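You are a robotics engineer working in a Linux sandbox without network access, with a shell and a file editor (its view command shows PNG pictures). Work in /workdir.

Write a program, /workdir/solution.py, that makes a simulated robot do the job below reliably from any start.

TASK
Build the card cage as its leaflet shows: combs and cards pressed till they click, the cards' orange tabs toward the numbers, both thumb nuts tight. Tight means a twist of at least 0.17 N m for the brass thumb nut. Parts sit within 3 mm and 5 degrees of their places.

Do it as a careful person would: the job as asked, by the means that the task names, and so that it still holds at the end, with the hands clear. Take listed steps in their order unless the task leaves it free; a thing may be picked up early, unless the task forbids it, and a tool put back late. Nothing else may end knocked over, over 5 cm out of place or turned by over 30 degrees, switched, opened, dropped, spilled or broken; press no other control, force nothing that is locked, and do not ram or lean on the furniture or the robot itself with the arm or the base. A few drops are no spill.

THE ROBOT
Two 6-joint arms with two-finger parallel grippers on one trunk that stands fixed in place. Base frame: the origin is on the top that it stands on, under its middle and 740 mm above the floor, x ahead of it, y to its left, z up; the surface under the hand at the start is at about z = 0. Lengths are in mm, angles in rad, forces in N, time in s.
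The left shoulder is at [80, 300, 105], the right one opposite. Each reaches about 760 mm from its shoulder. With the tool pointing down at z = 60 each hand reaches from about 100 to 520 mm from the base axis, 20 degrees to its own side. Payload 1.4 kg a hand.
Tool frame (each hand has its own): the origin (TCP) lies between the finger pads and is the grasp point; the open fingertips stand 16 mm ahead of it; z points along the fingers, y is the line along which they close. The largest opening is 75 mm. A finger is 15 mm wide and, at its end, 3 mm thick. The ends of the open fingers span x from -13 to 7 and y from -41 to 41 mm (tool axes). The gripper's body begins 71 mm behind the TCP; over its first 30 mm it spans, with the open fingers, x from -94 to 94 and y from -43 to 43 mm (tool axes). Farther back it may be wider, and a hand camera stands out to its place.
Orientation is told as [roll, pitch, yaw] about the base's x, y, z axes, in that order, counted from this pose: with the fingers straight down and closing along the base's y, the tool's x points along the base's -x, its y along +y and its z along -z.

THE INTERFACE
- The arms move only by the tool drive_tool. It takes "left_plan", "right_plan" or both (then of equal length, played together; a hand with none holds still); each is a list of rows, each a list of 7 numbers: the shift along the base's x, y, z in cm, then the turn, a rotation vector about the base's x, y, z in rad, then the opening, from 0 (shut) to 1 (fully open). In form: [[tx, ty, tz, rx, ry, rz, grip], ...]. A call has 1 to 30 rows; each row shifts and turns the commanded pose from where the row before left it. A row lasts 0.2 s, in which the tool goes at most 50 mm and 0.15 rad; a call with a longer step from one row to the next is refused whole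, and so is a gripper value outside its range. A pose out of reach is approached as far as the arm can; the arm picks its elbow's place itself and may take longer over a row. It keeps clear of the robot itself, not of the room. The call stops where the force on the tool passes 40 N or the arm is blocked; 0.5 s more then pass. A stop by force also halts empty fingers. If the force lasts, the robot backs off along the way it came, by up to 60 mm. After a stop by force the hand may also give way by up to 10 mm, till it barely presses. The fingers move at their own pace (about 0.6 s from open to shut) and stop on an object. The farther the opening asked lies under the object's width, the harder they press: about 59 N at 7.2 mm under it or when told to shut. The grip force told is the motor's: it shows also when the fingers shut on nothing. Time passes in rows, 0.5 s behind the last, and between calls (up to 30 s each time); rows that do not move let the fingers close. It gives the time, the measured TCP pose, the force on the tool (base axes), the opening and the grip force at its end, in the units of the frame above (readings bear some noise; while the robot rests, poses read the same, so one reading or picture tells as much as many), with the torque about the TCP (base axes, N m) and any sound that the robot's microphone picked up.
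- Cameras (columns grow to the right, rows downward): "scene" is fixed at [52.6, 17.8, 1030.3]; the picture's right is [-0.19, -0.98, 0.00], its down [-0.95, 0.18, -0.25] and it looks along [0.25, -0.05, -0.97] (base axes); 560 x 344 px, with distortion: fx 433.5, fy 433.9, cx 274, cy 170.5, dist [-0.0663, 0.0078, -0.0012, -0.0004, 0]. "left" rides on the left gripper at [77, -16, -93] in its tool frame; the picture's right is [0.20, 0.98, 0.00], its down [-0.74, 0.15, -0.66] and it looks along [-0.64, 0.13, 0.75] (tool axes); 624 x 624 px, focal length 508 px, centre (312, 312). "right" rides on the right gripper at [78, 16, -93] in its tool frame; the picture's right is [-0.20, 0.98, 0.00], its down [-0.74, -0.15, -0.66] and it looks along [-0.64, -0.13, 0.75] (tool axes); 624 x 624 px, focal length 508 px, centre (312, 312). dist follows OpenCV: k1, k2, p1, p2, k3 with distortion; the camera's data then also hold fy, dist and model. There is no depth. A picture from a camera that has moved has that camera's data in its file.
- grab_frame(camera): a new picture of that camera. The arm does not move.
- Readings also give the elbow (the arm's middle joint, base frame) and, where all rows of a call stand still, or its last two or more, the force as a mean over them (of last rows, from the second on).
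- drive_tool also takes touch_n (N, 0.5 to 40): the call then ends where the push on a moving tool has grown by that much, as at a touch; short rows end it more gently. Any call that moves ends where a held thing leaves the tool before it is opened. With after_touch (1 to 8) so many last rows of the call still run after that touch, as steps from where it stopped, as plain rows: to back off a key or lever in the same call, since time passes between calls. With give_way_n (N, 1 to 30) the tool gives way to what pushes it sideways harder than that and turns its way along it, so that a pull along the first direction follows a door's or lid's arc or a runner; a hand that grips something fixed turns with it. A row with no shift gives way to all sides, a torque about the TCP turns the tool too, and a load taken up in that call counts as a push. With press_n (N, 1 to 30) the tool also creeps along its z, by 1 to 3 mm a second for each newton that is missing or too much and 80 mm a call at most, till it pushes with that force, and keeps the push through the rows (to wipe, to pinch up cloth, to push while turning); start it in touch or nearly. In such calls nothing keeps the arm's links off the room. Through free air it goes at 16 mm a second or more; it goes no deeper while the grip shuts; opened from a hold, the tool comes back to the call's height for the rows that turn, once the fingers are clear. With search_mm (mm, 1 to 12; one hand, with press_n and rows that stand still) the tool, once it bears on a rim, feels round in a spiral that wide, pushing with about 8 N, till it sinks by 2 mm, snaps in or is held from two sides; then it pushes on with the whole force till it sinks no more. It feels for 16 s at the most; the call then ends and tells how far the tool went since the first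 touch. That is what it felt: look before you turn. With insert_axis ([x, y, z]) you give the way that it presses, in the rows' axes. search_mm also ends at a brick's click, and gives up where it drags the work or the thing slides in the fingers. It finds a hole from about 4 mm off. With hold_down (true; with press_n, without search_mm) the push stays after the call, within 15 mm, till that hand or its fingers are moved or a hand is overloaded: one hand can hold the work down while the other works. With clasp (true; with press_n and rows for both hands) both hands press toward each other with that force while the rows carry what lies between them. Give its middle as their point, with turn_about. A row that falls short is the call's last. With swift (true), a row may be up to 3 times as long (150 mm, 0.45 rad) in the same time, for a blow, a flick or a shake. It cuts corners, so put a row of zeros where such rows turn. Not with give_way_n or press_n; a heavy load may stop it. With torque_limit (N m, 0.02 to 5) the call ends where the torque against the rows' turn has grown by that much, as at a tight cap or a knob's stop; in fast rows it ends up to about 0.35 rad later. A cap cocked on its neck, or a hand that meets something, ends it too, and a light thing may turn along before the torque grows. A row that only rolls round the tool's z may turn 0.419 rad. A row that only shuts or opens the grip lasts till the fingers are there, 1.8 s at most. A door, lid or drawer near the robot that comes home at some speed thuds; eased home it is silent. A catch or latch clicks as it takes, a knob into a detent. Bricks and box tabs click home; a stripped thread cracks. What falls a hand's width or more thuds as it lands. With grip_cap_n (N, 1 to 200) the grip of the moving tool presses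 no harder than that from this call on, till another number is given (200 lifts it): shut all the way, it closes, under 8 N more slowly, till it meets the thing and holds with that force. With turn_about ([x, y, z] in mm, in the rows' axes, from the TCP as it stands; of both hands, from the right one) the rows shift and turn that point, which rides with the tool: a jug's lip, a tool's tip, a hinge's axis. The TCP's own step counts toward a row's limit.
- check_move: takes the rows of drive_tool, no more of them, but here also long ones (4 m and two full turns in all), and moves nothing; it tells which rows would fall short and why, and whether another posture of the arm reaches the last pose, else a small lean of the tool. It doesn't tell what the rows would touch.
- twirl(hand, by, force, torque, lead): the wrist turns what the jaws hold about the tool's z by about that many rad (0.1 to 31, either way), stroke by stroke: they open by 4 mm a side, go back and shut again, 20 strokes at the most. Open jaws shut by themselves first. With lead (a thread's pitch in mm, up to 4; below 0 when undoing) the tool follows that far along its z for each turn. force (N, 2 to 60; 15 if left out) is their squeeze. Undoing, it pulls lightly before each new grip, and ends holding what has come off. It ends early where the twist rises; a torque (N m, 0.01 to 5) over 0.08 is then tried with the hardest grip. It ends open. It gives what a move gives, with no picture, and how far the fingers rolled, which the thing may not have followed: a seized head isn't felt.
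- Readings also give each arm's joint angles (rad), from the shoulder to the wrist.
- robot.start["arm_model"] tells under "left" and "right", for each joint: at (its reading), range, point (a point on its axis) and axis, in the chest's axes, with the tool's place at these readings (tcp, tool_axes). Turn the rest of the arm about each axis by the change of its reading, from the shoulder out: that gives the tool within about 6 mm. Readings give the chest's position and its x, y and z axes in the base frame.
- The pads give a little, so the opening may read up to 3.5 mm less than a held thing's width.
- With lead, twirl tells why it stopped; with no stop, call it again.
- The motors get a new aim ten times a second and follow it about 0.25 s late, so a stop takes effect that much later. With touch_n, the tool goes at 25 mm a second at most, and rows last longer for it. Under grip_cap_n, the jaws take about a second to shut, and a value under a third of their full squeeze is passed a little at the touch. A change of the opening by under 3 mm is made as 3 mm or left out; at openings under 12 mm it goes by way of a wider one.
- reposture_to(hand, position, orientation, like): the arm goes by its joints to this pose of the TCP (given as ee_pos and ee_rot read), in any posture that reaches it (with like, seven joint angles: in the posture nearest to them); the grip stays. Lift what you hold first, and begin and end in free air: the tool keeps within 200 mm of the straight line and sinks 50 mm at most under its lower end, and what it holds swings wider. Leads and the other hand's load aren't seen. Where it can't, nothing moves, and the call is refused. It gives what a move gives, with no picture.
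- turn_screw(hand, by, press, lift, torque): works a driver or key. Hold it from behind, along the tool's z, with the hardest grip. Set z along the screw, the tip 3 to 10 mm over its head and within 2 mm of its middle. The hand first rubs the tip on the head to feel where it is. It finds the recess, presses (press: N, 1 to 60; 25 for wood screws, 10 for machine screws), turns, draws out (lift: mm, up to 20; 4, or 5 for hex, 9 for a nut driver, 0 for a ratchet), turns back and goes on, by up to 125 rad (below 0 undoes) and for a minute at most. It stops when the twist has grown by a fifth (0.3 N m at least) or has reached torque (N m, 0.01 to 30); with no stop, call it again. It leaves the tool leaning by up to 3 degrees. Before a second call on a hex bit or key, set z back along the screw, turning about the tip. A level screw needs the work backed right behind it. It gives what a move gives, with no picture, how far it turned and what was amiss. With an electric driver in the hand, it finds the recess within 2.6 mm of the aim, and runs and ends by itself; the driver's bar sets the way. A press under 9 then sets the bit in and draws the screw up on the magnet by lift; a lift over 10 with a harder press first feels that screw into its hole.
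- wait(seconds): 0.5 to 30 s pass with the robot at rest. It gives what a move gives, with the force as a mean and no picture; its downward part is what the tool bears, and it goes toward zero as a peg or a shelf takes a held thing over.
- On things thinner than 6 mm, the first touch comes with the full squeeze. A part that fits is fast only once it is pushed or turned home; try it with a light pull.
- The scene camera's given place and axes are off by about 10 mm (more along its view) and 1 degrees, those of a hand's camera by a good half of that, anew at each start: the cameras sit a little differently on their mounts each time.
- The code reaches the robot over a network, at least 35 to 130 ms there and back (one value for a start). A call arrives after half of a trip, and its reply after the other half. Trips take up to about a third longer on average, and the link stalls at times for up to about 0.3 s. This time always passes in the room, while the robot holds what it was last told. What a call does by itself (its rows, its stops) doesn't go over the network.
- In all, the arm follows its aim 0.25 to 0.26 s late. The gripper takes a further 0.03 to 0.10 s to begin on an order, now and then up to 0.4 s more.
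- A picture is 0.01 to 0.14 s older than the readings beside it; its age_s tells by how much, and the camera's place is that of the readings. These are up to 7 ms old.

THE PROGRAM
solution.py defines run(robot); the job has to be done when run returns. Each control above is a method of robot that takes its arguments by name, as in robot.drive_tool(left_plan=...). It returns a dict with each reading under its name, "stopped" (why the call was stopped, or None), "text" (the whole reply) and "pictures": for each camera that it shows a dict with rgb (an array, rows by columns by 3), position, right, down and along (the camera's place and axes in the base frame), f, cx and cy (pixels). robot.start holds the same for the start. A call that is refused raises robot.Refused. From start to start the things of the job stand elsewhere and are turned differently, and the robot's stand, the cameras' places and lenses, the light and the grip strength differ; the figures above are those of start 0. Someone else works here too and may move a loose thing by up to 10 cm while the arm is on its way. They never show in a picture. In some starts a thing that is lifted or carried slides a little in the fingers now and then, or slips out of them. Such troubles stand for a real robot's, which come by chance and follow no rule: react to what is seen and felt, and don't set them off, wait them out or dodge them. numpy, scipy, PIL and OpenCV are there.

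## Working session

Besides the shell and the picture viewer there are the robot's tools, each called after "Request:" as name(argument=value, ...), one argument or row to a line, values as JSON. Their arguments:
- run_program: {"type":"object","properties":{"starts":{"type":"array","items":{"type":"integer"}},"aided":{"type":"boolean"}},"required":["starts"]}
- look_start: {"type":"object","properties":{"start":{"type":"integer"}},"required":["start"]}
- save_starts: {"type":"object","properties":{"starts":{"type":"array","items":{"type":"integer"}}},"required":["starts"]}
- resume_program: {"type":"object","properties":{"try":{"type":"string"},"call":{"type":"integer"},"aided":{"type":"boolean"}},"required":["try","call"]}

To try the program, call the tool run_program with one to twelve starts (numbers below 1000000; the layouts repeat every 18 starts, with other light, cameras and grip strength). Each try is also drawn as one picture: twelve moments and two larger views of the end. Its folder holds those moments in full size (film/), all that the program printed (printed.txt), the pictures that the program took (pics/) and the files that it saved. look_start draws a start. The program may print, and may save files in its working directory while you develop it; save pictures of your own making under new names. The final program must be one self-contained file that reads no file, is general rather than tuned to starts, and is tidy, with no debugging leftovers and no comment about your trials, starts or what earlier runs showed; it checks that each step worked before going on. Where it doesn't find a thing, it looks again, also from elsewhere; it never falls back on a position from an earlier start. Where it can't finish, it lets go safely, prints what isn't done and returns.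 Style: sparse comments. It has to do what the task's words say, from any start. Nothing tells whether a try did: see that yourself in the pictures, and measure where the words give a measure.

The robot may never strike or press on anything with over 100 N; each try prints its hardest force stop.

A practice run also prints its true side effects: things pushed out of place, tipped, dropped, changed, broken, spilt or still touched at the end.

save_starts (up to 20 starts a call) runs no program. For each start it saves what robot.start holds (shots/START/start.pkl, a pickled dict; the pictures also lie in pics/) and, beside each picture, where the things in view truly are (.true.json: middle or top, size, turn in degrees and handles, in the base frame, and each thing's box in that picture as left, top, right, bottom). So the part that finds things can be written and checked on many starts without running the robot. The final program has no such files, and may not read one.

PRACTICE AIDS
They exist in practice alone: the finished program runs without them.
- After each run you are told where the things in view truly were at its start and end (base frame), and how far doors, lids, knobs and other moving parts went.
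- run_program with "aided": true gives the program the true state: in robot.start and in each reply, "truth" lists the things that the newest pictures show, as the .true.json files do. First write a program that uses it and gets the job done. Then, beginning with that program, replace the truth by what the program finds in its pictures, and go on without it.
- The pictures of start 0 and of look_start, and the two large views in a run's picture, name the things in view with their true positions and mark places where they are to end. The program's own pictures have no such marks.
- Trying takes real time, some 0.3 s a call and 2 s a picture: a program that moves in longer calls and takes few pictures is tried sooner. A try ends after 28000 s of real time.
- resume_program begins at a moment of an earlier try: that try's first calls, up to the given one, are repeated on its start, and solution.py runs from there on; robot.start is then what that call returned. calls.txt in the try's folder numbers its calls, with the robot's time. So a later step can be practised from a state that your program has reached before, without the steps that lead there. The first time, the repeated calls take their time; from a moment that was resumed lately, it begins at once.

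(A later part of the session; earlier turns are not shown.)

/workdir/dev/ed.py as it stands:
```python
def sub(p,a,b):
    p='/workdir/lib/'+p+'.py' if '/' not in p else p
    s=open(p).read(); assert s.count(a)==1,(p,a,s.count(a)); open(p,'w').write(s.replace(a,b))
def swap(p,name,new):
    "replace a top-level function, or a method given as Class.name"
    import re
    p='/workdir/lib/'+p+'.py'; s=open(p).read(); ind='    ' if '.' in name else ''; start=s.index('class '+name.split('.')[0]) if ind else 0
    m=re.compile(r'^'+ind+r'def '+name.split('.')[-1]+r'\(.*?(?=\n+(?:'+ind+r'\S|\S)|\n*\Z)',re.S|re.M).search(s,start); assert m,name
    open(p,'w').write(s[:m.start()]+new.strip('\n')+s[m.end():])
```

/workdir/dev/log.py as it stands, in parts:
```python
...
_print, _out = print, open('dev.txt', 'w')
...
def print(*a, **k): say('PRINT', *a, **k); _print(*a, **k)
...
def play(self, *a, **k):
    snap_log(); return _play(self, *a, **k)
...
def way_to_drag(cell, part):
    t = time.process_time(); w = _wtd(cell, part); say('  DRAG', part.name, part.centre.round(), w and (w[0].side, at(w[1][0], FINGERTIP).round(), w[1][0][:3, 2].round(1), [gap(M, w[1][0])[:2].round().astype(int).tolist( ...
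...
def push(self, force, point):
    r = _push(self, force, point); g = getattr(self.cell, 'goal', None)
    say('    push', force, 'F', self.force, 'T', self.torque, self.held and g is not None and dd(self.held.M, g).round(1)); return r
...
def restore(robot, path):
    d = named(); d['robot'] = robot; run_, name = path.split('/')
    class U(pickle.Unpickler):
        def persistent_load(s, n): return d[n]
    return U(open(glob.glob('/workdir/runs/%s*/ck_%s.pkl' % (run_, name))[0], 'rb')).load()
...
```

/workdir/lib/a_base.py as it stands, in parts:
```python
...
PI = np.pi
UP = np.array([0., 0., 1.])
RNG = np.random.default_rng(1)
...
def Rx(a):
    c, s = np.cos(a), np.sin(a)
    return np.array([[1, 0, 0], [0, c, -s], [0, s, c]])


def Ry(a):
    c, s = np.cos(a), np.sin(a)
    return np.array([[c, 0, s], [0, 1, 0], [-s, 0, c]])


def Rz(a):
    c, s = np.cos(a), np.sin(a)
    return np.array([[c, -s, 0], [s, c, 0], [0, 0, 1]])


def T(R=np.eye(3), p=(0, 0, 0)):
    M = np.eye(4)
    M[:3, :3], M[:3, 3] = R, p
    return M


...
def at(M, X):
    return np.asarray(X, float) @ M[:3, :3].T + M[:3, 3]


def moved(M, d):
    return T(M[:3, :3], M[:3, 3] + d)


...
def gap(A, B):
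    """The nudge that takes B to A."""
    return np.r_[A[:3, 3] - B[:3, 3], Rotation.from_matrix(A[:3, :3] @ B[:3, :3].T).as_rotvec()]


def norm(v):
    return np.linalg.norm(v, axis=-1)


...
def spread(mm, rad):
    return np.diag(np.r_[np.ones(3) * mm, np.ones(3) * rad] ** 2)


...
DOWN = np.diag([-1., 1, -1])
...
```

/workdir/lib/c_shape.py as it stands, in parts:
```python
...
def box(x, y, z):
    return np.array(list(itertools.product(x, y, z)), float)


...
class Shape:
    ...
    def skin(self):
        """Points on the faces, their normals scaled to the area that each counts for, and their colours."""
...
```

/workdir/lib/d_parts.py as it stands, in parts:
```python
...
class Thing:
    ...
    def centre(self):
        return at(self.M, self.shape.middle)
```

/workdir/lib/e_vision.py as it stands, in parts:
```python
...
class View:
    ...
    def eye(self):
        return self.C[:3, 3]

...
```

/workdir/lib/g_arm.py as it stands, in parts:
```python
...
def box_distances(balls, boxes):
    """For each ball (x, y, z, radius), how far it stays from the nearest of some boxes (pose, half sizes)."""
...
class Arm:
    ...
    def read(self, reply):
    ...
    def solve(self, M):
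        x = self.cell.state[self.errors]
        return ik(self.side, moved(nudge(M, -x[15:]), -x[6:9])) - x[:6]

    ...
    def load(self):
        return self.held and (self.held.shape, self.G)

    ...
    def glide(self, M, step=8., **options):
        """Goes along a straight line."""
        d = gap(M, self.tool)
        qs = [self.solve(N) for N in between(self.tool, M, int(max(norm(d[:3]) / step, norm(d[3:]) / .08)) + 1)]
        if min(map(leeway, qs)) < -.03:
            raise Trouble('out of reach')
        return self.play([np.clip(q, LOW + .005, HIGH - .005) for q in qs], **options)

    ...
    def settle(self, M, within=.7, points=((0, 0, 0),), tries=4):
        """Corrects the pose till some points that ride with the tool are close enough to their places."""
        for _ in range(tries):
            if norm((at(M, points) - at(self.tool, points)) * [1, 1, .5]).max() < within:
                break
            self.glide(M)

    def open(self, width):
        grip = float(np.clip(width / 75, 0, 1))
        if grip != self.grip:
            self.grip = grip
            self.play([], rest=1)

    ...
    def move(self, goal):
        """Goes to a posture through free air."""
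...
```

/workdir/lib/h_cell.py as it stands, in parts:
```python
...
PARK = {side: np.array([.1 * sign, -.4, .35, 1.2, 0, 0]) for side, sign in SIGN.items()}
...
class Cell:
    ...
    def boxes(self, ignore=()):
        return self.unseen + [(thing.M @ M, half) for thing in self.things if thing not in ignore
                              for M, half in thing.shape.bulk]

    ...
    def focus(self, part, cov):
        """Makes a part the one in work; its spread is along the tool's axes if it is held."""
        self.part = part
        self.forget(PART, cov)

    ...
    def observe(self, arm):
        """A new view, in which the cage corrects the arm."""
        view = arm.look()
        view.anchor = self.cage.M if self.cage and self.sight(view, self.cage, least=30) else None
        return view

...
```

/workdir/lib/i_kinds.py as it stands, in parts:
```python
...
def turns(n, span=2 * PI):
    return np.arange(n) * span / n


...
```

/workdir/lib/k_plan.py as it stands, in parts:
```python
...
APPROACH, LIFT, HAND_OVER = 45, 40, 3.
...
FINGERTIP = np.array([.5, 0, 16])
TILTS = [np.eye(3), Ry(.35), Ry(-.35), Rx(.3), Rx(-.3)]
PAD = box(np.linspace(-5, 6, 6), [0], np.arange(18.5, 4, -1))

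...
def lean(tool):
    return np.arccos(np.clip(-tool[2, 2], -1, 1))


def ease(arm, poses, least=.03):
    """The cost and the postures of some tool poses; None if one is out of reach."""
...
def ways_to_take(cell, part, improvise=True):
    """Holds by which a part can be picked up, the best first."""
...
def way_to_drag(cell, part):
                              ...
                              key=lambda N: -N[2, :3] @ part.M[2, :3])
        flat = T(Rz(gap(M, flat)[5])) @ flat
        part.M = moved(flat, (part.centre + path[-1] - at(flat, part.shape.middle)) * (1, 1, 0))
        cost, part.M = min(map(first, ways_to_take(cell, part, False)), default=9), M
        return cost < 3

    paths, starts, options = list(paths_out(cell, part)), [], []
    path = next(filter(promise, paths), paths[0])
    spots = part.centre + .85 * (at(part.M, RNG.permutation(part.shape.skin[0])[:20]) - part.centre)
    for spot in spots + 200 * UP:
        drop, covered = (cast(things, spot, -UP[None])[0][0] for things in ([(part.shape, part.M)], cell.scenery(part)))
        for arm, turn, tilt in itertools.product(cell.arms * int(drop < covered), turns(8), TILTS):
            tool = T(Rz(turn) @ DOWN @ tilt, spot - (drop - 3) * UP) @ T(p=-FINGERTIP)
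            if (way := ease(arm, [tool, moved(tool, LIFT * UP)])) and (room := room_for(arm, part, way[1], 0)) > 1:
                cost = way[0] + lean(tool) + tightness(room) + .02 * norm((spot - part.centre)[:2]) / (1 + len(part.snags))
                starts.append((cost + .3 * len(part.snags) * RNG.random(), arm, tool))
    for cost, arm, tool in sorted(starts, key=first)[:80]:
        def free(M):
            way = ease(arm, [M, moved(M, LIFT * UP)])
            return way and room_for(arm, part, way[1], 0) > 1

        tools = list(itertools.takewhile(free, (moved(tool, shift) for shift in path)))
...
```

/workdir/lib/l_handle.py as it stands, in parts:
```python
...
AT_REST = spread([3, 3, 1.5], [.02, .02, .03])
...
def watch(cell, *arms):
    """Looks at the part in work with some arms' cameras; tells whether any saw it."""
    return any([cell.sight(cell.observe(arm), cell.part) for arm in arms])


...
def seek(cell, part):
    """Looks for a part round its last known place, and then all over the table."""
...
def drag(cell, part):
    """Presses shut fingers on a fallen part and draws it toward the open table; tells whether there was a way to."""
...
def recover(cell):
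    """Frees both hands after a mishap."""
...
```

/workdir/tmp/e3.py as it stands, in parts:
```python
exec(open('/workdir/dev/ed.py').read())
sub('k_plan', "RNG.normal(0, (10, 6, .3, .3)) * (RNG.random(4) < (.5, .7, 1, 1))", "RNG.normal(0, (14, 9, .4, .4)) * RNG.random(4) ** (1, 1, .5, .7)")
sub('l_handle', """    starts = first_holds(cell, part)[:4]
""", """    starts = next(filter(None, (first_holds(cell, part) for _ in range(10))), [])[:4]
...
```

View /workdir/tmp/a.png

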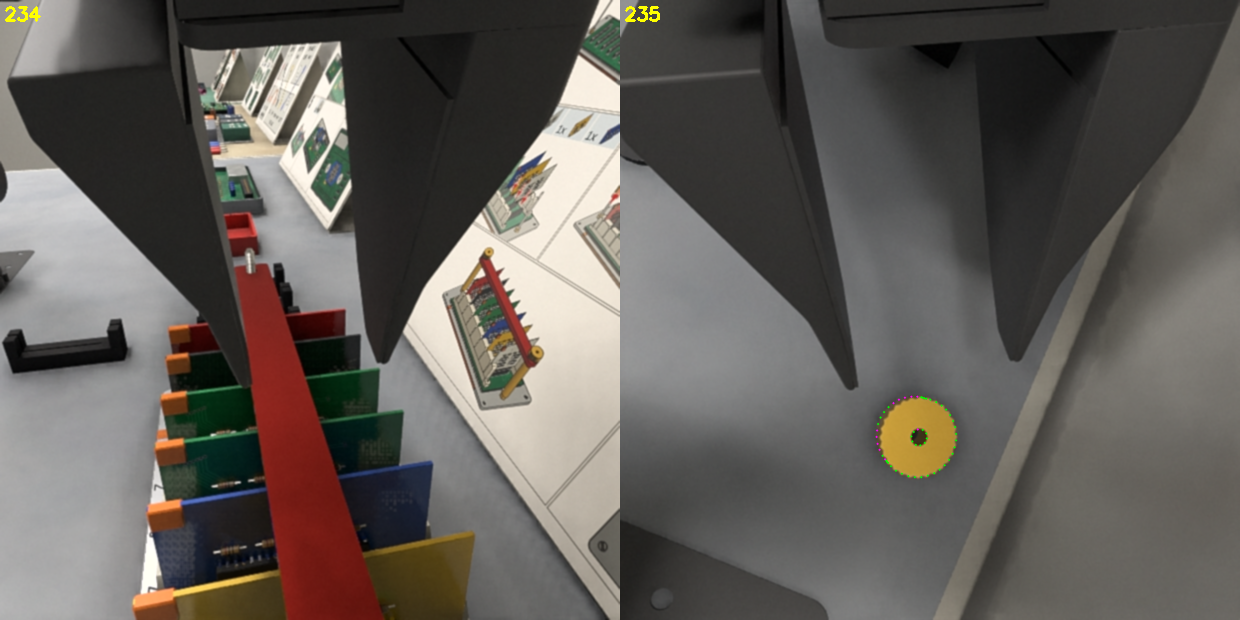

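View /workdir/runs/043_start57/film.png

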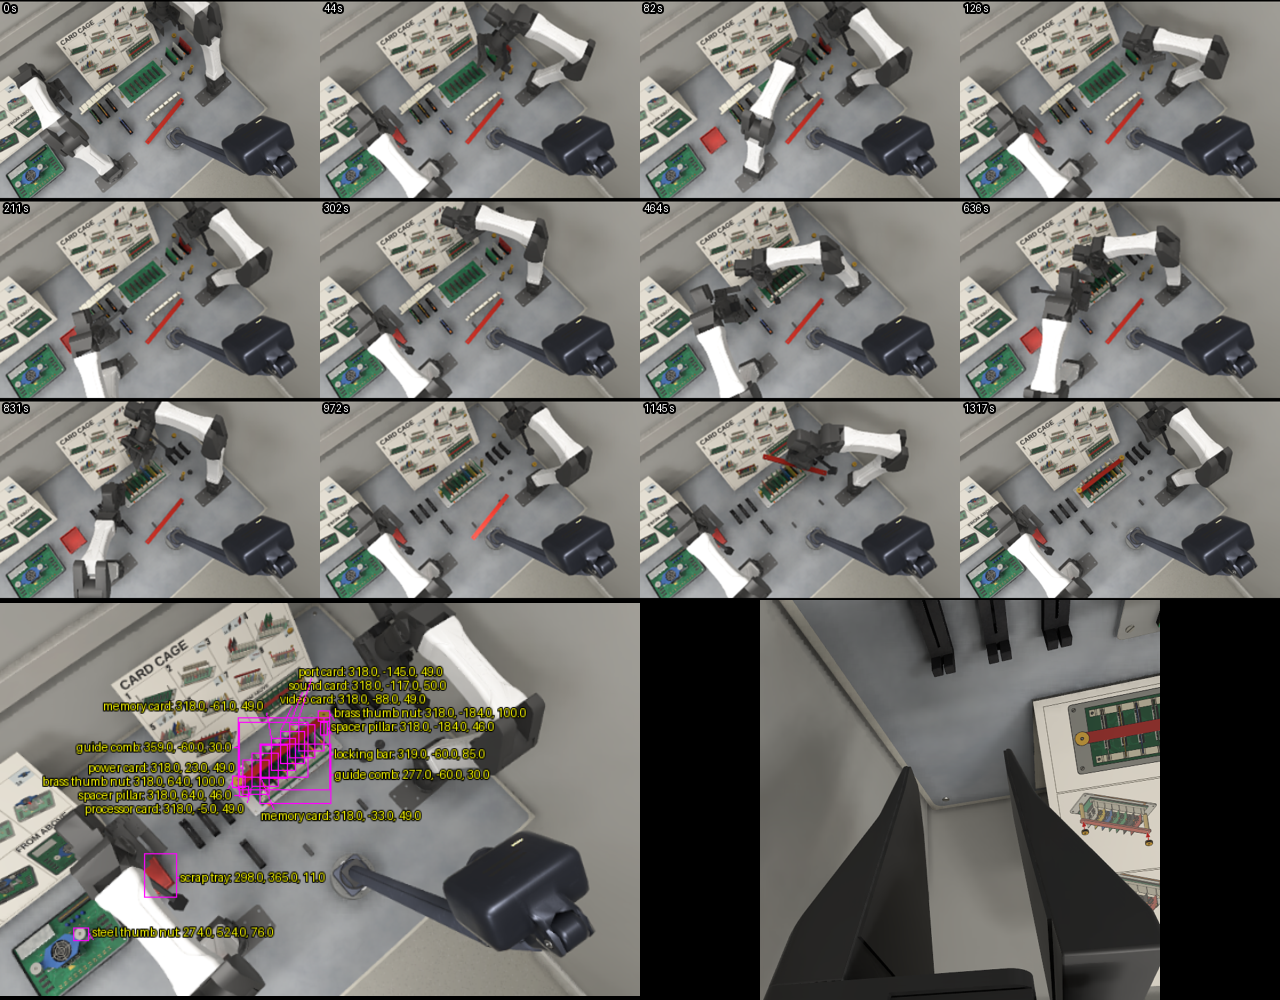

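```bash
cd /workdir; grep "CHECKPOINT -1" runs/043_start57/dev.txt; cat > dev/x21.py <<'EOF'
RESUME = '043_start57/-1'
def do_step(cell, parts, k):
    if k: return
    arm = cell.arms[1]; arm.open(0); y0 = cell.cage.M[1, 3]
    for x, z in ((450, 100), (450, 50), (450, 22), (450, 12), (450, 6)):
        for yaw in (0.5, .3, .8, 1.):
            tool = T(Rz(-PI / 2 + yaw) @ DOWN @ Ry(-.85), [x, y0 - 345, z]) @ T(p=-FINGERTIP)
            if ease(arm, [tool, moved(tool, [0, -45, 0]), moved(tool, 40 * UP)]): break
        else: _print('no pose', z); continue
        arm.move(arm.solve(moved(tool, 40 * UP))); cell.observe(arm); arm.glide(tool); arm.settle(tool)
        r = arm.glide(moved(tool, [0, -45, 0]), 1.5, touch_n=4)
        _print(z, arm.tool[:3, 2].round(2), bool(r['stopped']), (at(arm.tool, box((-6, 7), (-3, 3), [16])) - (0, y0, 0)).round(1).min(0), arm.force)
        arm.glide(tool); arm.glide(moved(tool, 40 * UP))
EOF
LIMIT=600 ./mk dev/log.py dev/x21.py
```

```text
CHECKPOINT -1 call 112 time 280.6
```

```bash
cd /workdir; tail -32 solution.py | head -22
```

```text
    _do_step(cell, parts, k); checkpoint(cell, parts, k)
def run(robot):
    global explore
    if RESUME:
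        c, parts = restore(robot, RESUME)
        def init(cell, robot):
            cell.__dict__.update(c.__dict__)
            for arm in cell.arms: arm.cell = cell
            for thing in cell.things + parts:
                for k, v in vars(Thing('', NUT)).items(): vars(thing).setdefault(k, v)
        Cell.__init__ = init
        def explore(cell): return parts
    try: _run(robot)
    except Exception: say(traceback.format_exc()); _print(traceback.format_exc()[-600:])
    finally: save_log()
RESUME = '043_start57/-1'
def do_step(cell, parts, k):
    if k: return
    arm = cell.arms[1]; arm.open(0); y0 = cell.cage.M[1, 3]
    for x, z in ((450, 100), (450, 50), (450, 22), (450, 12), (450, 6)):
        for yaw in (0.5, .3, .8, 1.):
            tool = T(Rz(-PI / 2 + yaw) @ DOWN @ Ry(-.85), [x, y0 - 345, z]) @ T(p=-FINGERTIP)
```

Request:
resume_program(
  try="043_start57",
  call=112,
  aided=true,
)

```text
start 57: the program ran to its end; ended at 349 s after 41 calls; force stops 0; side effects: none; picture: runs/045_start57/film.png
truly, at the start (base frame, mm): spacer pillar middle [203.0, -220.0, 38.0], turned -90.0 degrees; spacer pillar middle [203.0, -275.0, 38.0], turned -90.0 degrees; locking bar middle [96.0, -16.0, 12.0], turned -79.0 degrees; guide comb middle [395.0, 163.0, 6.0], turned 93.0 degrees; guide comb middle [155.0, -57.0, 18.0], turned -90.0 degrees; power card middle [318.0, -341.0, 37.0], turned -90.0 degrees; processor card middle [318.0, 129.0, 37.0], turned -90.0 degrees; memory card middle [318.0, 219.0, 37.0], turned -90.0 degrees; memory card middle [318.0, -251.0, 37.0], turned -90.0 degrees; video card middle [188.0, 139.0, 37.0], turned -90.0 degrees; sound card middle [318.0, 174.0, 37.0], turned -90.0 degrees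; port card middle [318.0, -296.0, 37.0], turned -90.0 degrees; brass thumb nut middle [411.0, -350.0, 7.0], turned -140.0 degrees; scrap tray middle [298.0, 365.0, 11.0], turned -90.0 degrees; steel thumb nut middle [274.0, 524.0, 76.0], turned -90.0 degrees; leaflet middle [527.0, -60.0, 133.0], turned -90.0 degrees
truly, at the end (base frame, mm): spacer pillar middle [203.0, -220.0, 38.0], turned -90.0 degrees; spacer pillar middle [203.0, -275.0, 38.0], turned -90.0 degrees; locking bar middle [96.0, -16.0, 12.0], turned -79.0 degrees; guide comb middle [395.0, 163.0, 6.0], turned 93.0 degrees; guide comb middle [155.0, -57.0, 18.0], turned -90.0 degrees; power card middle [318.0, -341.0, 37.0], turned -90.0 degrees; processor card middle [318.0, 129.0, 37.0], turned -90.0 degrees; memory card middle [318.0, 219.0, 37.0], turned -90.0 degrees; memory card middle [318.0, -251.0, 37.0], turned -90.0 degrees; video card middle [188.0, 139.0, 37.0], turned -90.0 degrees; sound card middle [318.0, 174.0, 37.0], turned -90.0 degrees; port card middle [318.0, -296.0, 37.0], turned -90.0 degrees; brass thumb nut middle [411.0, -350.0, 7.0], turned -140.0 degrees; brass thumb nut middle [153.0, -396.0, 7.0], turned 12.0 degrees; scrap tray middle [298.0, 365.0, 11.0], turned -90.0 degrees; steel thumb nut middle [274.0, 524.0, 76.0], turned -90.0 degrees
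100 [ 0.36 -0.66 -0.66] True [ 445.  -369.6   94.9] [-1.5  2.  -1. ]
50 [ 0.35 -0.67 -0.66] True [ 444.8 -370.6   44.6] [-2.1  0.5 -0.6]
22 [ 0.36 -0.66 -0.66] True [ 443.8 -369.2   16.4] [1.1 0.6 0.3]
12 [ 0.36 -0.65 -0.67] True [ 444.9 -368.4    6.1] [-1.9  0.1 -0.8]
6 [ 0.36 -0.66 -0.66] True [ 444.7 -369.4    3.7] [-1.9  0.7 -0.9]
```

```bash
cd /workdir; python3 - <<'EOF'
import json,glob
cy={0:-110,5:-110,10:-160,8:-260,9:-260,11:-260,14:-260}
for s in range(18):
    T={}
    for f in glob.glob(f'shots/{s}/pics/*.true.json'):
        d=json.load(open(f)); d=d['things'] if isinstance(d,dict) else d
        for t in d:
            if any(w in t['name'] for w in ('brass','comb','locking')): T[tuple(t['centre'])]=t['name'][:3]+' (%d,%d|%d)'%(t['centre'][0],t['centre'][1],t['centre'][1]-cy.get(s,-60))
    print(s,' '.join(sorted(T.values())))
EOF
```

```text
0 bra (137,-63|47) bra (240,-363|-253) gui (262,-112|-2) gui (302,-95|15) loc (217,-104|6)
1 bra (204,-340|-280) bra (294,-333|-273) gui (241,-15|45) gui (322,-83|-23) loc (188,-48|12)
2 bra (237,-348|-288) bra (425,-387|-327) gui (275,-80|-20) gui (319,-31|29) loc (208,-105|-45)
3 bra (411,-350|-290) gui (155,-57|3) gui (395,163|223) loc (96,-16|44)
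4 bra (300,-20|40) bra (78,-80|-20) gui (167,-191|-131) gui (253,-100|-40) loc (214,-50|10)
5 bra (296,38|148) bra (340,-409|-299) gui (260,-116|-6) gui (325,223|333) loc (197,-133|-23)
6 bra (153,-205|-145) bra (320,86|146) gui (250,-151|-91) gui (306,-59|1) loc (204,-69|-9)
7 bra (251,-386|-326) bra (54,-131|-71) gui (250,-55|5) gui (311,-17|43) loc (180,17|77)
8 bra (139,-194|66) bra (268,-375|-115) gui (121,-495|-235) gui (295,-221|39) loc (214,-250|10)
9 bra (208,-515|-255) gui (284,-219|41) gui (344,-306|-46) loc (182,-342|-82)
10 bra (121,-239|-79) bra (234,-360|-200) gui (278,-155|5) gui (339,-167|-7) loc (218,-152|8)
11 bra (302,-540|-280) bra (347,-322|-62) gui (162,-511|-251) gui (501,-186|74) loc (235,-244|16)
12 bra (308,-344|-284) bra (439,-209|-149) gui (131,-109|-49) gui (271,-38|22) loc (214,-50|10)
13 bra (171,-217|-157) bra (268,-101|-41) gui (409,272|332) gui (85,-46|14) loc (219,-49|11)
14 bra (493,-330|-70) bra (503,-273|-13) gui (138,-497|-237) gui (311,-238|22) loc (176,-267|-7)
15 bra (341,-81|-21) bra (508,-384|-324) gui (127,12|72) gui (500,-124|-64) loc (237,-51|9)
16 bra (172,-111|-51) bra (555,-268|-208) gui (265,2|62) gui (319,-49|11) loc (221,-66|-6)
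17 bra (331,-320|-260) bra (365,-209|-149) gui (258,-50|10) gui (287,-63|-3) loc (178,-10|50)
```

```bash
cd /workdir; cat > dev/m9.py <<'EOF'
exec(open('/workdir/dev/fallen.py').read())
ck=sys.argv[1]; mode=sys.argv[2]
c,parts=restore(None,ck)
for p in parts: p.misses=[]
for a in c.arms: a.q=PARK[a.side].copy(); a.width=75
nuts=[p for p in parts if p.name=='nut']; c.things.remove(nuts[1]); p=nuts[0]; cx,cy=c.cage.M[:2,3]; _print(ck,cx.round(),cy.round())
B=c.boxes([p]); bad=[]
for x in np.arange(570,40,-20):
    row=''
    for y in cy+np.arange(200,-345,-20):
        p.M=T(p=[x,y,0])
        if box_distances(np.array([[x,y,8.,0]]),B)[0]<16: row+=' #'; continue
        W=ways_to_take(c,p,False); cost=W[0].cost if W else 99
        row+=' X' if cost>50 else ' %d'%min(9,cost) if cost>=2 else ' .'
        if cost>4: bad.append((x,y))
    _print('%3d'%x,row)
pickle.dump(bad,open('/workdir/tmp/bad_%s.pkl'%ck[:11],'wb'))
EOF
(python3 dev/m9.py 043_start57/11 a > tmp/o1 &  python3 dev/m9.py 043_start60/11 a > tmp/o2; wait); paste tmp/o1 tmp/o2; python3 dev/m9.py 043_start65/11 a
```

```text
043_start57/11 313.0 -60.0	043_start60/11 420.0 -55.0
570  # # # # # # # # # # # # # # # # # # # # # # X X . . X X	570  X X X X X X X X X X X X X X X X X X X X X X X . . . X X
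550  X X X X X X X X X X X X X X X X X X X X X X X X . . X X	550  # # # # # # # # # # # # # # X X X X X X X X X . . . X X
530  X X X X X X X X X X X X X X X X X X X X X X X X . . . X	530  # # # # # # # # # # # # # # # # # # # # # # X . . . X X
510  X X X X X X X X X X X X X X X X X X X X X X X X . . . X	510  # # # # # # # # # # # # # # # # # # # # # # . . . . X X
490  X X X X X X X X X X X X X X X X X X X X X X X . . . . X	490  # # # # # # # # # # # # # # # # # # # # # # . . . . 3 X
470  # # # # # # # # # # # # # # # # # # # # # # . . . . X X	470  . . . # # # # # # # # # # # # # # # X # # # # . # # 3 X
450  # # # # # # # # # # # # # # # # # # # # # # . . . . X X	450  # # . # # # # # # # # # # # # # # # . # # # # # # # . X
430  # # # # # # # # # # # # # # # # # # # # # # . . . . . X	430  # # . # # # # # # # # # # # # # # # . # # # # # # # . X
410  . . . . . 2 X X X X X X X X X 3 . . . . . . . . . . . X	410  # # . # # # # # # # # # # # # # # # . # # # # # # # . X
390  . . . # # # # # # # # # # # # # # # . . . . . . . . . .	390  # # . # # # # # # # # # # # # # # # . # # # # # # # . X
370  . . . # # # # # # # # # # # # # # # . . . . . . . . . X	370  # # . # # # # # # # # # # # # # # # . # # # # . # . . X
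350  # # . # # # # # # # # # # # # # # # . # # # # # # # . X	350  . . . # # # # # # # # # # # # # # # . . . . . . . . . 2
330  # # . # # # # # # # # # # # # # # # . # # # # # # # . X	330  # # . . . . . . . . . . . . . . . . # # # # # . . . . .
310  # # . # # # # # # # # # # # # # # # . # # # # # # # . X	310  # # . . . . . . . . . . . . . . . # # # # # # . . . . .
290  # # . # # # # # # # # # # # # # # # . # # # # # # # . X	290  # # . . . . . . . . . . . . . . . # # # # # # . . . . .
270  # # . # # # # # # # # # # # # # # # . # # # # # # # . X	270  # # . . . . . . . . . . . . . . . . . . . . . . . . . .
250  . . . # # # # # # # # # # # # # # # . . . . . . . . . X	250  # # . . . . . . . . . . . . . . . . . . . . . . . . . .
230  # # . . . . . . . . . . . . . . . . . . . . . . . . . .	230  . . . . . # # . . . . . . . . . . . . . . . . . . . . .
210  # # . . . . . . . . . . . . . . . # # # # # # . . . . .	210  . . . . . # # . . . . . . . . . . . . . . . . . . . . .
190  # # . . . . . . . . . . . . . . . # # # # # # . . . . 2	190  . . . . . # # . . . . . . . . . . . . . . . . . . . . .
170  # # . . . . . . . . . . . . . . . . . . # # 2 2 2 2 3 X	170  . . . . . . . . . . . . . . . . . . . . . . . . . . . 2
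150  # # . . . . . . . . . . . . . . . . . 2 X X X X X 2 3 X	150  . . . . . . . . . . . . . . . . . . . . 2 3 X X 2 2 2 4
130  . . . . . # # . . . . . . . . . . . 2 2 X X X X X X 5 X	130  . . . . . . . . . . . . . . . . . . . 2 X X X X X X 3 X
110  . . . . . # # . . . . . . . . . . # # # # # # # # # # #	110  . . . . . . . . . . . . . . . . . # # # # # # # # # # #
 90  . . . . . # # . . . . . . . . . . # # # # # # # # # # #	 90  . . . . . . . . . . . . . . . . . # # # # # # # # # # #
 70  . . . . . . . 2 2 . . . . . . . 2 # # # # # # # # # # #	 70  . . . . . . 2 2 . . . . . . . . . # # # # # # # # # # #
 50  . . . . # # # # # # # 2 . . . . 2 # # # # # # # # # # #	 50  . . . . . # # # # # # 2 . . . . 2 # # # # # # # # # # #
Still running in the background as job /tmp/bash_jobs.1000/c8784e53b36f (pid 11251).
```

```bash
cd /workdir; kill -- -$(cat /tmp/bash_jobs.1000/c8784e53b36f/pid) 2>/dev/null; cat > tmp/e4.py <<'EOF'
exec(open('/workdir/dev/ed.py').read())
sub('k_plan', "TILTS = [np.eye(3), Ry(.35), Ry(-.35), Rx(.3), Rx(-.3)]\n", "")
sub('k_plan', """    spots = part.centre + .85 * (at(part.M, RNG.permutation(part.shape.skin[0])[:20]) - part.centre)
    for spot in spots + 200 * UP:
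""", """    for point in at(part.M, RNG.permutation(part.shape.skin[0])[:20]):
        spot = point + (part.centre - point) * min(1, .1 + 10 / norm(part.centre - point)) + 200 * UP
""")
sub('k_plan', """        for arm, turn, tilt in itertools.product(cell.arms * int(drop < covered), turns(8), TILTS):
            tool = T(Rz(turn) @ DOWN @ tilt, spot - (drop - 3) * UP) @ T(p=-FINGERTIP)
""", """        for arm in cell.arms * 70 * int(drop < covered):
            turn, tilt, roll = RNG.uniform((-PI, 0, -PI), (PI, .95, PI))
            tool = T(Rz(turn) @ DOWN @ Ry(tilt) @ Rz(roll), spot - (drop - 3) * UP) @ T(p=-FINGERTIP)
""")
sub('l_handle', """    cell.observe(arm)
    arm.glide(moved(tools[0], 10 * UP))
""", """    planned = part.centre
    cell.focus(part, AT_REST)
    watch(cell, arm)
    tools = [moved(tool, part.centre - planned) for tool in tools]
    arm.glide(moved(tools[0], 10 * UP))
""")
EOF
python3 tmp/e4.py; cat > dev/x22.py <<'EOF'
RESUME = '043_start57/-1'
def do_step(cell, parts, k):
    if k: return
    for p in parts: p.misses = []
    nuts = sorted((p for p in parts if p.name == 'nut'), key=lambda p: p.centre[0])
    for nut in (nuts[0], nuts[1], nuts[0], nuts[1], nuts[0]):
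        try:
            before = nut.centre; ok = drag(cell, nut); nut.snags = []
            _print(ok, before.round(), '->', nut.centre.round())
        except Trouble as e: _print(e); recover(cell)
EOF
LIMIT=900 ./mk dev/log.py dev/x22.py
```

```text
(no output)
```

Request:
resume_program(
  try="043_start57",
  call=112,
  aided=true,
)

```text
start 57: the program ran to its end; ended at 411 s after 59 calls; force stops 0; side effects: none; picture: runs/046_start57/film.png
truly, at the start (base frame, mm): spacer pillar middle [203.0, -220.0, 38.0], turned -90.0 degrees; spacer pillar middle [203.0, -275.0, 38.0], turned -90.0 degrees; locking bar middle [96.0, -16.0, 12.0], turned -79.0 degrees; guide comb middle [395.0, 163.0, 6.0], turned 93.0 degrees; guide comb middle [155.0, -57.0, 18.0], turned -90.0 degrees; power card middle [318.0, -341.0, 37.0], turned -90.0 degrees; processor card middle [318.0, 129.0, 37.0], turned -90.0 degrees; memory card middle [318.0, 219.0, 37.0], turned -90.0 degrees; memory card middle [318.0, -251.0, 37.0], turned -90.0 degrees; video card middle [188.0, 139.0, 37.0], turned -90.0 degrees; sound card middle [318.0, 174.0, 37.0], turned -90.0 degrees; port card middle [318.0, -296.0, 37.0], turned -90.0 degrees; brass thumb nut middle [411.0, -350.0, 7.0], turned -140.0 degrees; scrap tray middle [298.0, 365.0, 11.0], turned -90.0 degrees; steel thumb nut middle [274.0, 524.0, 76.0], turned -90.0 degrees; leaflet middle [527.0, -60.0, 133.0], turned -90.0 degrees
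truly, at the end (base frame, mm): spacer pillar middle [203.0, -220.0, 38.0], turned -90.0 degrees; spacer pillar middle [203.0, -275.0, 38.0], turned -90.0 degrees; locking bar middle [96.0, -16.0, 12.0], turned -79.0 degrees; guide comb middle [395.0, 163.0, 6.0], turned 93.0 degrees; guide comb middle [155.0, -57.0, 18.0], turned -90.0 degrees; power card middle [318.0, -341.0, 37.0], turned -90.0 degrees; processor card middle [318.0, 129.0, 37.0], turned -90.0 degrees; memory card middle [318.0, 219.0, 37.0], turned -90.0 degrees; memory card middle [318.0, -251.0, 37.0], turned -90.0 degrees; video card middle [188.0, 139.0, 37.0], turned -90.0 degrees; sound card middle [318.0, 174.0, 37.0], turned -90.0 degrees; port card middle [318.0, -296.0, 37.0], turned -90.0 degrees; brass thumb nut middle [422.0, -340.0, 7.0], turned -140.0 degrees; brass thumb nut middle [153.0, -396.0, 7.0], turned 12.0 degrees; scrap tray middle [298.0, 365.0, 11.0], turned -90.0 degrees; steel thumb nut middle [274.0, 524.0, 76.0], turned -90.0 degrees
False [ 144. -400.    6.] -> [ 144. -400.    6.]
True [ 404. -355.    4.] -> [ 418. -345.    7.]
False [ 144. -400.    6.] -> [ 144. -400.    6.]
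True [ 418. -345.    7.] -> [ 419. -343.    7.]
False [ 144. -400.    6.] -> [ 144. -400.    6.]
```

```bash
cd /workdir; W=200 dev/lg 046_start57 | grep -v "cage"
```

```text
> drag [112] t=281 real=0 nut [ 144. -400.    6.]
  DRAG nut [ 144. -400.    6.] None cpu 3
> drag [112] t=281 real=3 nut [ 404. -355.    4.]
  DRAG nut [ 404. -355.    4.] ('right', array([ 405., -357.,   14.]), array([ 0. , -0.1, -1. ]), [[16, 16]]) cpu 2
  pic 0 [115] right nut 54/54 [ 0.3  1.1 -3.1 -0.1  0.2 -0.1]  
   [118] right drive_tool ["touch 8 [ 0.3 -0.8  2.2]
    push 8 F [2.1 0.  6.8] T [ 0.03  0.06 -0.02] None
    push 8 F [1.  0.1 9.2] T [ 0.02  0.06 -0.02] None
    push 0 F [1.3 0.4 0.3] T [-0.04  0.03 -0.04] None
    push 0 F [ 1.7 -0.6 -0.3] T [-0.02  0.   -0.01] None
    push 0 F [ 0.6 -0.2 -0.2] T [0.01 0.   0.03] None
> seek [126] t=309 real=22 nut [ 418. -339.    3.]
  HUNT nut views 1 3 patch 329.0 -425.0 506.0 -250.0 -> 0.95 [ 417. -345.    0.] tilt 1 truth {(423.0, -340.0, 7.0): 0} cpu 2
  HUNT nut views 1 6 patch 358.0 -404.0 476.0 -287.0 -> 0.95 [ 418. -345.    0.] tilt 1 truth {(423.0, -340.0, 7.0): 0} cpu 4
> drag [140] t=336 real=50 nut [ 144. -400.    6.]
  DRAG nut [ 144. -400.    6.] None cpu 3
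> drag [140] t=336 real=53 nut [ 418. -345.    7.]
  DRAG nut [ 418. -345.    7.] ('right', array([ 418., -345.,   16.]), array([ 0.,  0., -1.]), [[-16, 16]]) cpu 2
  pic 7 [143] right nut 54/54 [-1.9  1.5 -4.5 -0.   0.1  0. ]  
   [148] right drive_tool ["touch 9 [-0.1 -0.3  2.9]
    push 8 F [ 2.3 -1.1  9.5] T [ 0.03  0.06 -0.02] None
    push 8 F [-2.8  1.   4.6] T [ 0.04 -0.02  0.01] None
    push 0 F [-1.4  0.7  0.9] T [-0.05  0.01  0.  ] None
    push 0 F [ 1.1 -0.5  0. ] T [-0.04 -0.01 -0.01] None
    push 0 F [-0.8 -0.2 -0.3] T [-0.02  0.03  0.01] None
> seek [156] t=368 real=75 nut [ 393. -318.    4.]
  HUNT nut views 8 10 patch 305.0 -407.0 482.0 -229.0 -> 0.89 [ 421. -341.   -0.] tilt 4 truth {(422.0, -340.0, 7.0): 0} cpu 2
  HUNT nut views 8 13 patch 362.0 -400.0 479.0 -283.0 -> 0.91 [ 419. -343.    1.] tilt 1 truth {(422.0, -340.0, 7.0): 0} cpu 4
> drag [170] t=401 real=105 nut [ 144. -400.    6.]
  DRAG nut [ 144. -400.    6.] None cpu 2
real time 111 cpu 32
```

```bash
cd /workdir; cat > dev/x22.py <<'EOF'
RESUME = '043_start57/-1'
def do_step(cell, parts, k):
    if k: return
    for p in parts: p.misses = []
    nut = max((p for p in parts if p.name == 'nut'), key=lambda p: p.centre[0]); arm = cell.arms[1]; arm.open(0)
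    def truth(): return [np.array(t['centre'][:2]) for t in cell.truth if 'brass' in t['name'] and t['centre'][0] > 300]
    for j, (mode, force, pitch) in enumerate((('press', 5, -.2), ('press', 5, -.2), ('push', 14, -.2), ('push', 14, -.2), ('press', 5, -.7), ('press', 5, -.7), ('push', 14, -.7), ('push', 14, -.7))):
        shift = np.array([40., 0, 0]) * (-1) ** j
        def tool(): return T(DOWN @ Ry(pitch), nut.centre + (9 + 6.5 * abs(np.sin(pitch))) * UP) @ T(p=-FINGERTIP)
        arm.move(arm.solve(moved(tool(), LIFT * UP))); cell.focus(nut, spread([15, 15, 2], .02)); seen = watch(cell, arm); a = truth()
        arm.glide(moved(tool(), 10 * UP)); arm.settle(moved(tool(), 10 * UP))
        arm.glide(moved(tool(), -10 * UP), 2, touch_n=5); start = arm.tool
        if mode == 'push':
            for _ in range(2): arm.push(force, at(arm.tool, FINGERTIP))
            r = arm.glide(moved(arm.tool, shift), 5, touch_n=16)
        else:
            arm.play([], rest=3, press_n=force, insert_axis=[0, 0, -1])
            r = arm.glide(moved(arm.tool, shift), 5, rest=2, press_n=force, insert_axis=[0, 0, -1])
        d, F = gap(arm.tool, start)[:3], arm.force
        for _ in range(3): arm.push(0, at(arm.tool, FINGERTIP))
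        arm.glide(moved(arm.tool, LIFT * UP)); nut.M = moved(nut.M, shift / 2); cell.focus(nut, spread([15, 15, 2], .02)); watch(cell, arm); b = truth()
        _print(mode, force, pitch, seen, 'tool', d.round(1), 'F', F, 'nut', a and b and b[0] - a[0], r['stopped'] and r['stopped'][:60])
EOF
LIMIT=900 ./mk dev/log.py dev/x22.py
```

```text
(no output)
```

Request:
resume_program(
  try="043_start57",
  call=112,
  aided=true,
)

```text
start 57: the program ran to its end; ended at 441 s after 109 calls; force stops 7, the hardest at 51 N; side effects: none; picture: runs/047_start57/film.png
truly, at the start (base frame, mm): spacer pillar middle [203.0, -220.0, 38.0], turned -90.0 degrees; spacer pillar middle [203.0, -275.0, 38.0], turned -90.0 degrees; locking bar middle [96.0, -16.0, 12.0], turned -79.0 degrees; guide comb middle [395.0, 163.0, 6.0], turned 93.0 degrees; guide comb middle [155.0, -57.0, 18.0], turned -90.0 degrees; power card middle [318.0, -341.0, 37.0], turned -90.0 degrees; processor card middle [318.0, 129.0, 37.0], turned -90.0 degrees; memory card middle [318.0, 219.0, 37.0], turned -90.0 degrees; memory card middle [318.0, -251.0, 37.0], turned -90.0 degrees; video card middle [188.0, 139.0, 37.0], turned -90.0 degrees; sound card middle [318.0, 174.0, 37.0], turned -90.0 degrees; port card middle [318.0, -296.0, 37.0], turned -90.0 degrees; brass thumb nut middle [411.0, -350.0, 7.0], turned -140.0 degrees; scrap tray middle [298.0, 365.0, 11.0], turned -90.0 degrees; steel thumb nut middle [274.0, 524.0, 76.0], turned -90.0 degrees; leaflet middle [527.0, -60.0, 133.0], turned -90.0 degrees
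truly, at the end (base frame, mm): spacer pillar middle [203.0, -220.0, 38.0], turned -90.0 degrees; spacer pillar middle [203.0, -275.0, 38.0], turned -90.0 degrees; locking bar middle [96.0, -16.0, 12.0], turned -79.0 degrees; guide comb middle [395.0, 163.0, 6.0], turned 93.0 degrees; guide comb middle [155.0, -57.0, 18.0], turned -90.0 degrees; power card middle [282.0, -342.0, 46.0], turned -89.0 degrees; processor card middle [318.0, 129.0, 37.0], turned -90.0 degrees; memory card middle [318.0, 219.0, 37.0], turned -90.0 degrees; memory card middle [318.0, -251.0, 37.0], turned -90.0 degrees; video card middle [188.0, 139.0, 37.0], turned -90.0 degrees; sound card middle [318.0, 174.0, 37.0], turned -90.0 degrees; port card middle [318.0, -296.0, 37.0], turned -90.0 degrees; brass thumb nut middle [335.0, -408.0, 7.0], turned -138.0 degrees; brass thumb nut middle [153.0, -396.0, 7.0], turned 12.0 degrees; scrap tray middle [298.0, 365.0, 11.0], turned -90.0 degrees; steel thumb nut middle [274.0, 524.0, 76.0], turned -90.0 degrees
press 5 -0.2 False tool [15.7  0.5 -7.1] F [-6.8  0.6  6.7] nut [-31. -23.] None
press 5 -0.2 False tool [-14.   -1.8  -5.5] F [ 3.9 -0.1  4.5] nut [0. 0.] None
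push 14 -0.2 False tool [-0.8  1.7 -8.7] F [-5.5 -0.4 10.1] nut [0. 0.] None
push 14 -0.2 False tool [-11.1  -1.2  -6.1] F [6.6 1.4 6.4] nut [0. 0.] None
press 5 -0.7 False tool [ 6.2  4.  -7.3] F [-13.1  -1.7   6.8] nut [0. 0.] None
press 5 -0.7 False tool [-34.5  -1.5  -4.2] F [1.7 0.7 3.6] nut [0. 0.] None
push 14 -0.7 False tool [ 2.9  3.8 -8.6] F [-2.2  0.1 15.5] nut [0. 0.] stopped in row 9 (right hand): the force on the tool changed
push 14 -0.7 False tool [-62.2   0.7 -20.3] F [ 5.  -0.4  3.4] nut [0. 0.] None
```

```bash
cd /workdir; grep "CHECKPOINT -1" runs/043_start60/dev.txt; cat > dev/x22.py <<'EOF'
RESUME = '043_start60/-1'
def do_step(cell, parts, k):
    global paths_out
    if k: return
    for p in parts: p.misses = []
    nut = max((p for p in parts if p.name == 'nut'), key=lambda p: p.centre[0])
    def truth(): return [np.array(t['centre'][:2]) for t in cell.truth if 'brass' in t['name'] and t['centre'][1] > 0]
    for j, (mode, force) in enumerate((('push', 8), ('push', 8), ('press', 4), ('press', 4), ('push', 14), ('push', 14), ('press', 8), ('press', 8))):
        shift = np.array([-1., 0, 0]) * (1 if nut.centre[0] > 300 else -1)
        paths_out = lambda cell, part: [np.arange(6)[:, None] * 8 * shift]
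        way = way_to_drag(cell, nut)
        if not way: _print('no way'); return
        arm, tools = way; arm.open(0); arm.move(arm.solve(moved(tools[0], LIFT * UP)))
        planned = nut.centre; cell.focus(nut, AT_REST)
        if not watch(cell, arm): _print('unseen'); return
        a = truth(); tools = [moved(tool, nut.centre - planned) for tool in tools]
        arm.glide(moved(tools[0], 10 * UP)); arm.settle(moved(tools[0], 10 * UP))
        arm.glide(moved(tools[0], -10 * UP), 2, touch_n=5); start = arm.tool
        if mode == 'push':
            for _ in range(2): arm.push(force, at(arm.tool, FINGERTIP))
            opts = dict(touch_n=16)
        else:
            opts = dict(press_n=force, insert_axis=[0, 0, -1]); arm.play([], rest=3, **opts)
        height, log = gap(arm.tool, tools[0])[2], []
        for tool in tools[3::3] + tools[-1:] * 2:
            r = arm.glide(moved(tool, height * UP), 5, **opts); log += [gap(arm.tool, start)[:3].round().tolist(), arm.force.round().tolist()]
        for _ in range(3): arm.push(0, at(arm.tool, FINGERTIP))
        arm.glide(moved(arm.tool, LIFT * UP)); nut.M = moved(nut.M, shift * 20); seek(cell, nut); b = truth()
        _print(mode, force, 'lean %.2f' % lean(start), len(tools), log[:2], log[-2:], 'nut', a and b and b[0] - a[0])
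EOF
LIMIT=900 ./mk dev/log.py dev/x22.py
```

```text
CHECKPOINT -1 call 86 time 174.3
```

Request:
resume_program(
  try="043_start60",
  call=86,
  aided=true,
)

```text
start 60: the program ran to its end; ended at 645 s after 227 calls; force stops 0; side effects: none; picture: runs/048_start60/film.png
truly, at the start (base frame, mm): spacer pillar middle [303.0, -220.0, 38.0], turned -90.0 degrees; spacer pillar middle [303.0, -275.0, 38.0], turned -90.0 degrees; locking bar middle [204.0, -69.0, 13.0], turned -86.0 degrees; guide comb middle [306.0, -59.0, 18.0], turned -92.0 degrees; guide comb middle [250.0, -151.0, 18.0], turned -90.0 degrees; power card middle [418.0, -341.0, 37.0], turned -90.0 degrees; processor card middle [418.0, 129.0, 37.0], turned -90.0 degrees; memory card middle [418.0, 219.0, 37.0], turned -90.0 degrees; memory card middle [418.0, -251.0, 37.0], turned -90.0 degrees; video card middle [288.0, 139.0, 37.0], turned -90.0 degrees; sound card middle [418.0, 174.0, 37.0], turned -90.0 degrees; port card middle [418.0, -296.0, 37.0], turned -90.0 degrees; brass thumb nut middle [320.0, 86.0, 7.0], turned -90.0 degrees; brass thumb nut middle [153.0, -205.0, 7.0], turned 100.0 degrees; scrap tray middle [398.0, 365.0, 11.0], turned -90.0 degrees; steel thumb nut middle [374.0, 524.0, 76.0], turned -90.0 degrees
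truly, at the end (base frame, mm): spacer pillar middle [303.0, -220.0, 38.0], turned -90.0 degrees; spacer pillar middle [303.0, -275.0, 38.0], turned -90.0 degrees; locking bar middle [204.0, -69.0, 13.0], turned -86.0 degrees; guide comb middle [306.0, -59.0, 18.0], turned -92.0 degrees; guide comb middle [250.0, -151.0, 18.0], turned -90.0 degrees; power card middle [418.0, -341.0, 37.0], turned -90.0 degrees; processor card middle [418.0, 129.0, 37.0], turned -90.0 degrees; memory card middle [418.0, 219.0, 37.0], turned -90.0 degrees; memory card middle [418.0, -251.0, 37.0], turned -90.0 degrees; video card middle [288.0, 139.0, 37.0], turned -90.0 degrees; sound card middle [418.0, 174.0, 37.0], turned -90.0 degrees; port card middle [418.0, -296.0, 37.0], turned -90.0 degrees; brass thumb nut middle [305.0, 92.0, 7.0], turned -45.0 degrees; brass thumb nut middle [153.0, -205.0, 7.0], turned 100.0 degrees; scrap tray middle [398.0, 365.0, 11.0], turned -90.0 degrees; steel thumb nut middle [374.0, 524.0, 76.0], turned -90.0 degrees
push 8 lean 0.01 6 [[-12.0, -3.0, -0.0], [3.0, -2.0, 6.0]] [[-43.0, 0.0, -1.0], [0.0, -0.0, -1.0]] nut [-9.  0.]
push 8 lean 0.08 6 [[-13.0, 0.0, -1.0], [2.0, -1.0, 9.0]] [[-40.0, 0.0, -1.0], [0.0, 0.0, 0.0]] nut [0. 0.]
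press 4 lean 0.00 6 [[-17.0, -1.0, -0.0], [3.0, -2.0, 6.0]] [[-46.0, 2.0, -1.0], [1.0, -2.0, 1.0]] nut [-27.   4.]
press 4 lean 0.01 6 [[17.0, 1.0, -0.0], [-1.0, 0.0, 5.0]] [[38.0, 1.0, -3.0], [-5.0, 1.0, 2.0]] nut [13.  2.]
push 14 lean 0.02 6 [[11.0, 2.0, -1.0], [-4.0, 1.0, 6.0]] [[28.0, 6.0, 1.0], [-8.0, 2.0, 0.0]] nut [5. 2.]
push 14 lean 0.00 6 [[-6.0, -2.0, -1.0], [6.0, -0.0, 16.0]] [[-44.0, -1.0, -2.0], [-1.0, 0.0, 0.0]] nut [-1. -1.]
press 8 lean 0.02 6 [[-9.0, -2.0, -0.0], [4.0, -1.0, 11.0]] [[-42.0, -1.0, -11.0], [0.0, 0.0, -1.0]] nut [ 2. -1.]
press 8 lean 0.02 6 [[-12.0, -2.0, -0.0], [5.0, -0.0, 10.0]] [[-42.0, -2.0, -8.0], [0.0, -1.0, 1.0]] nut [2. 0.]
```

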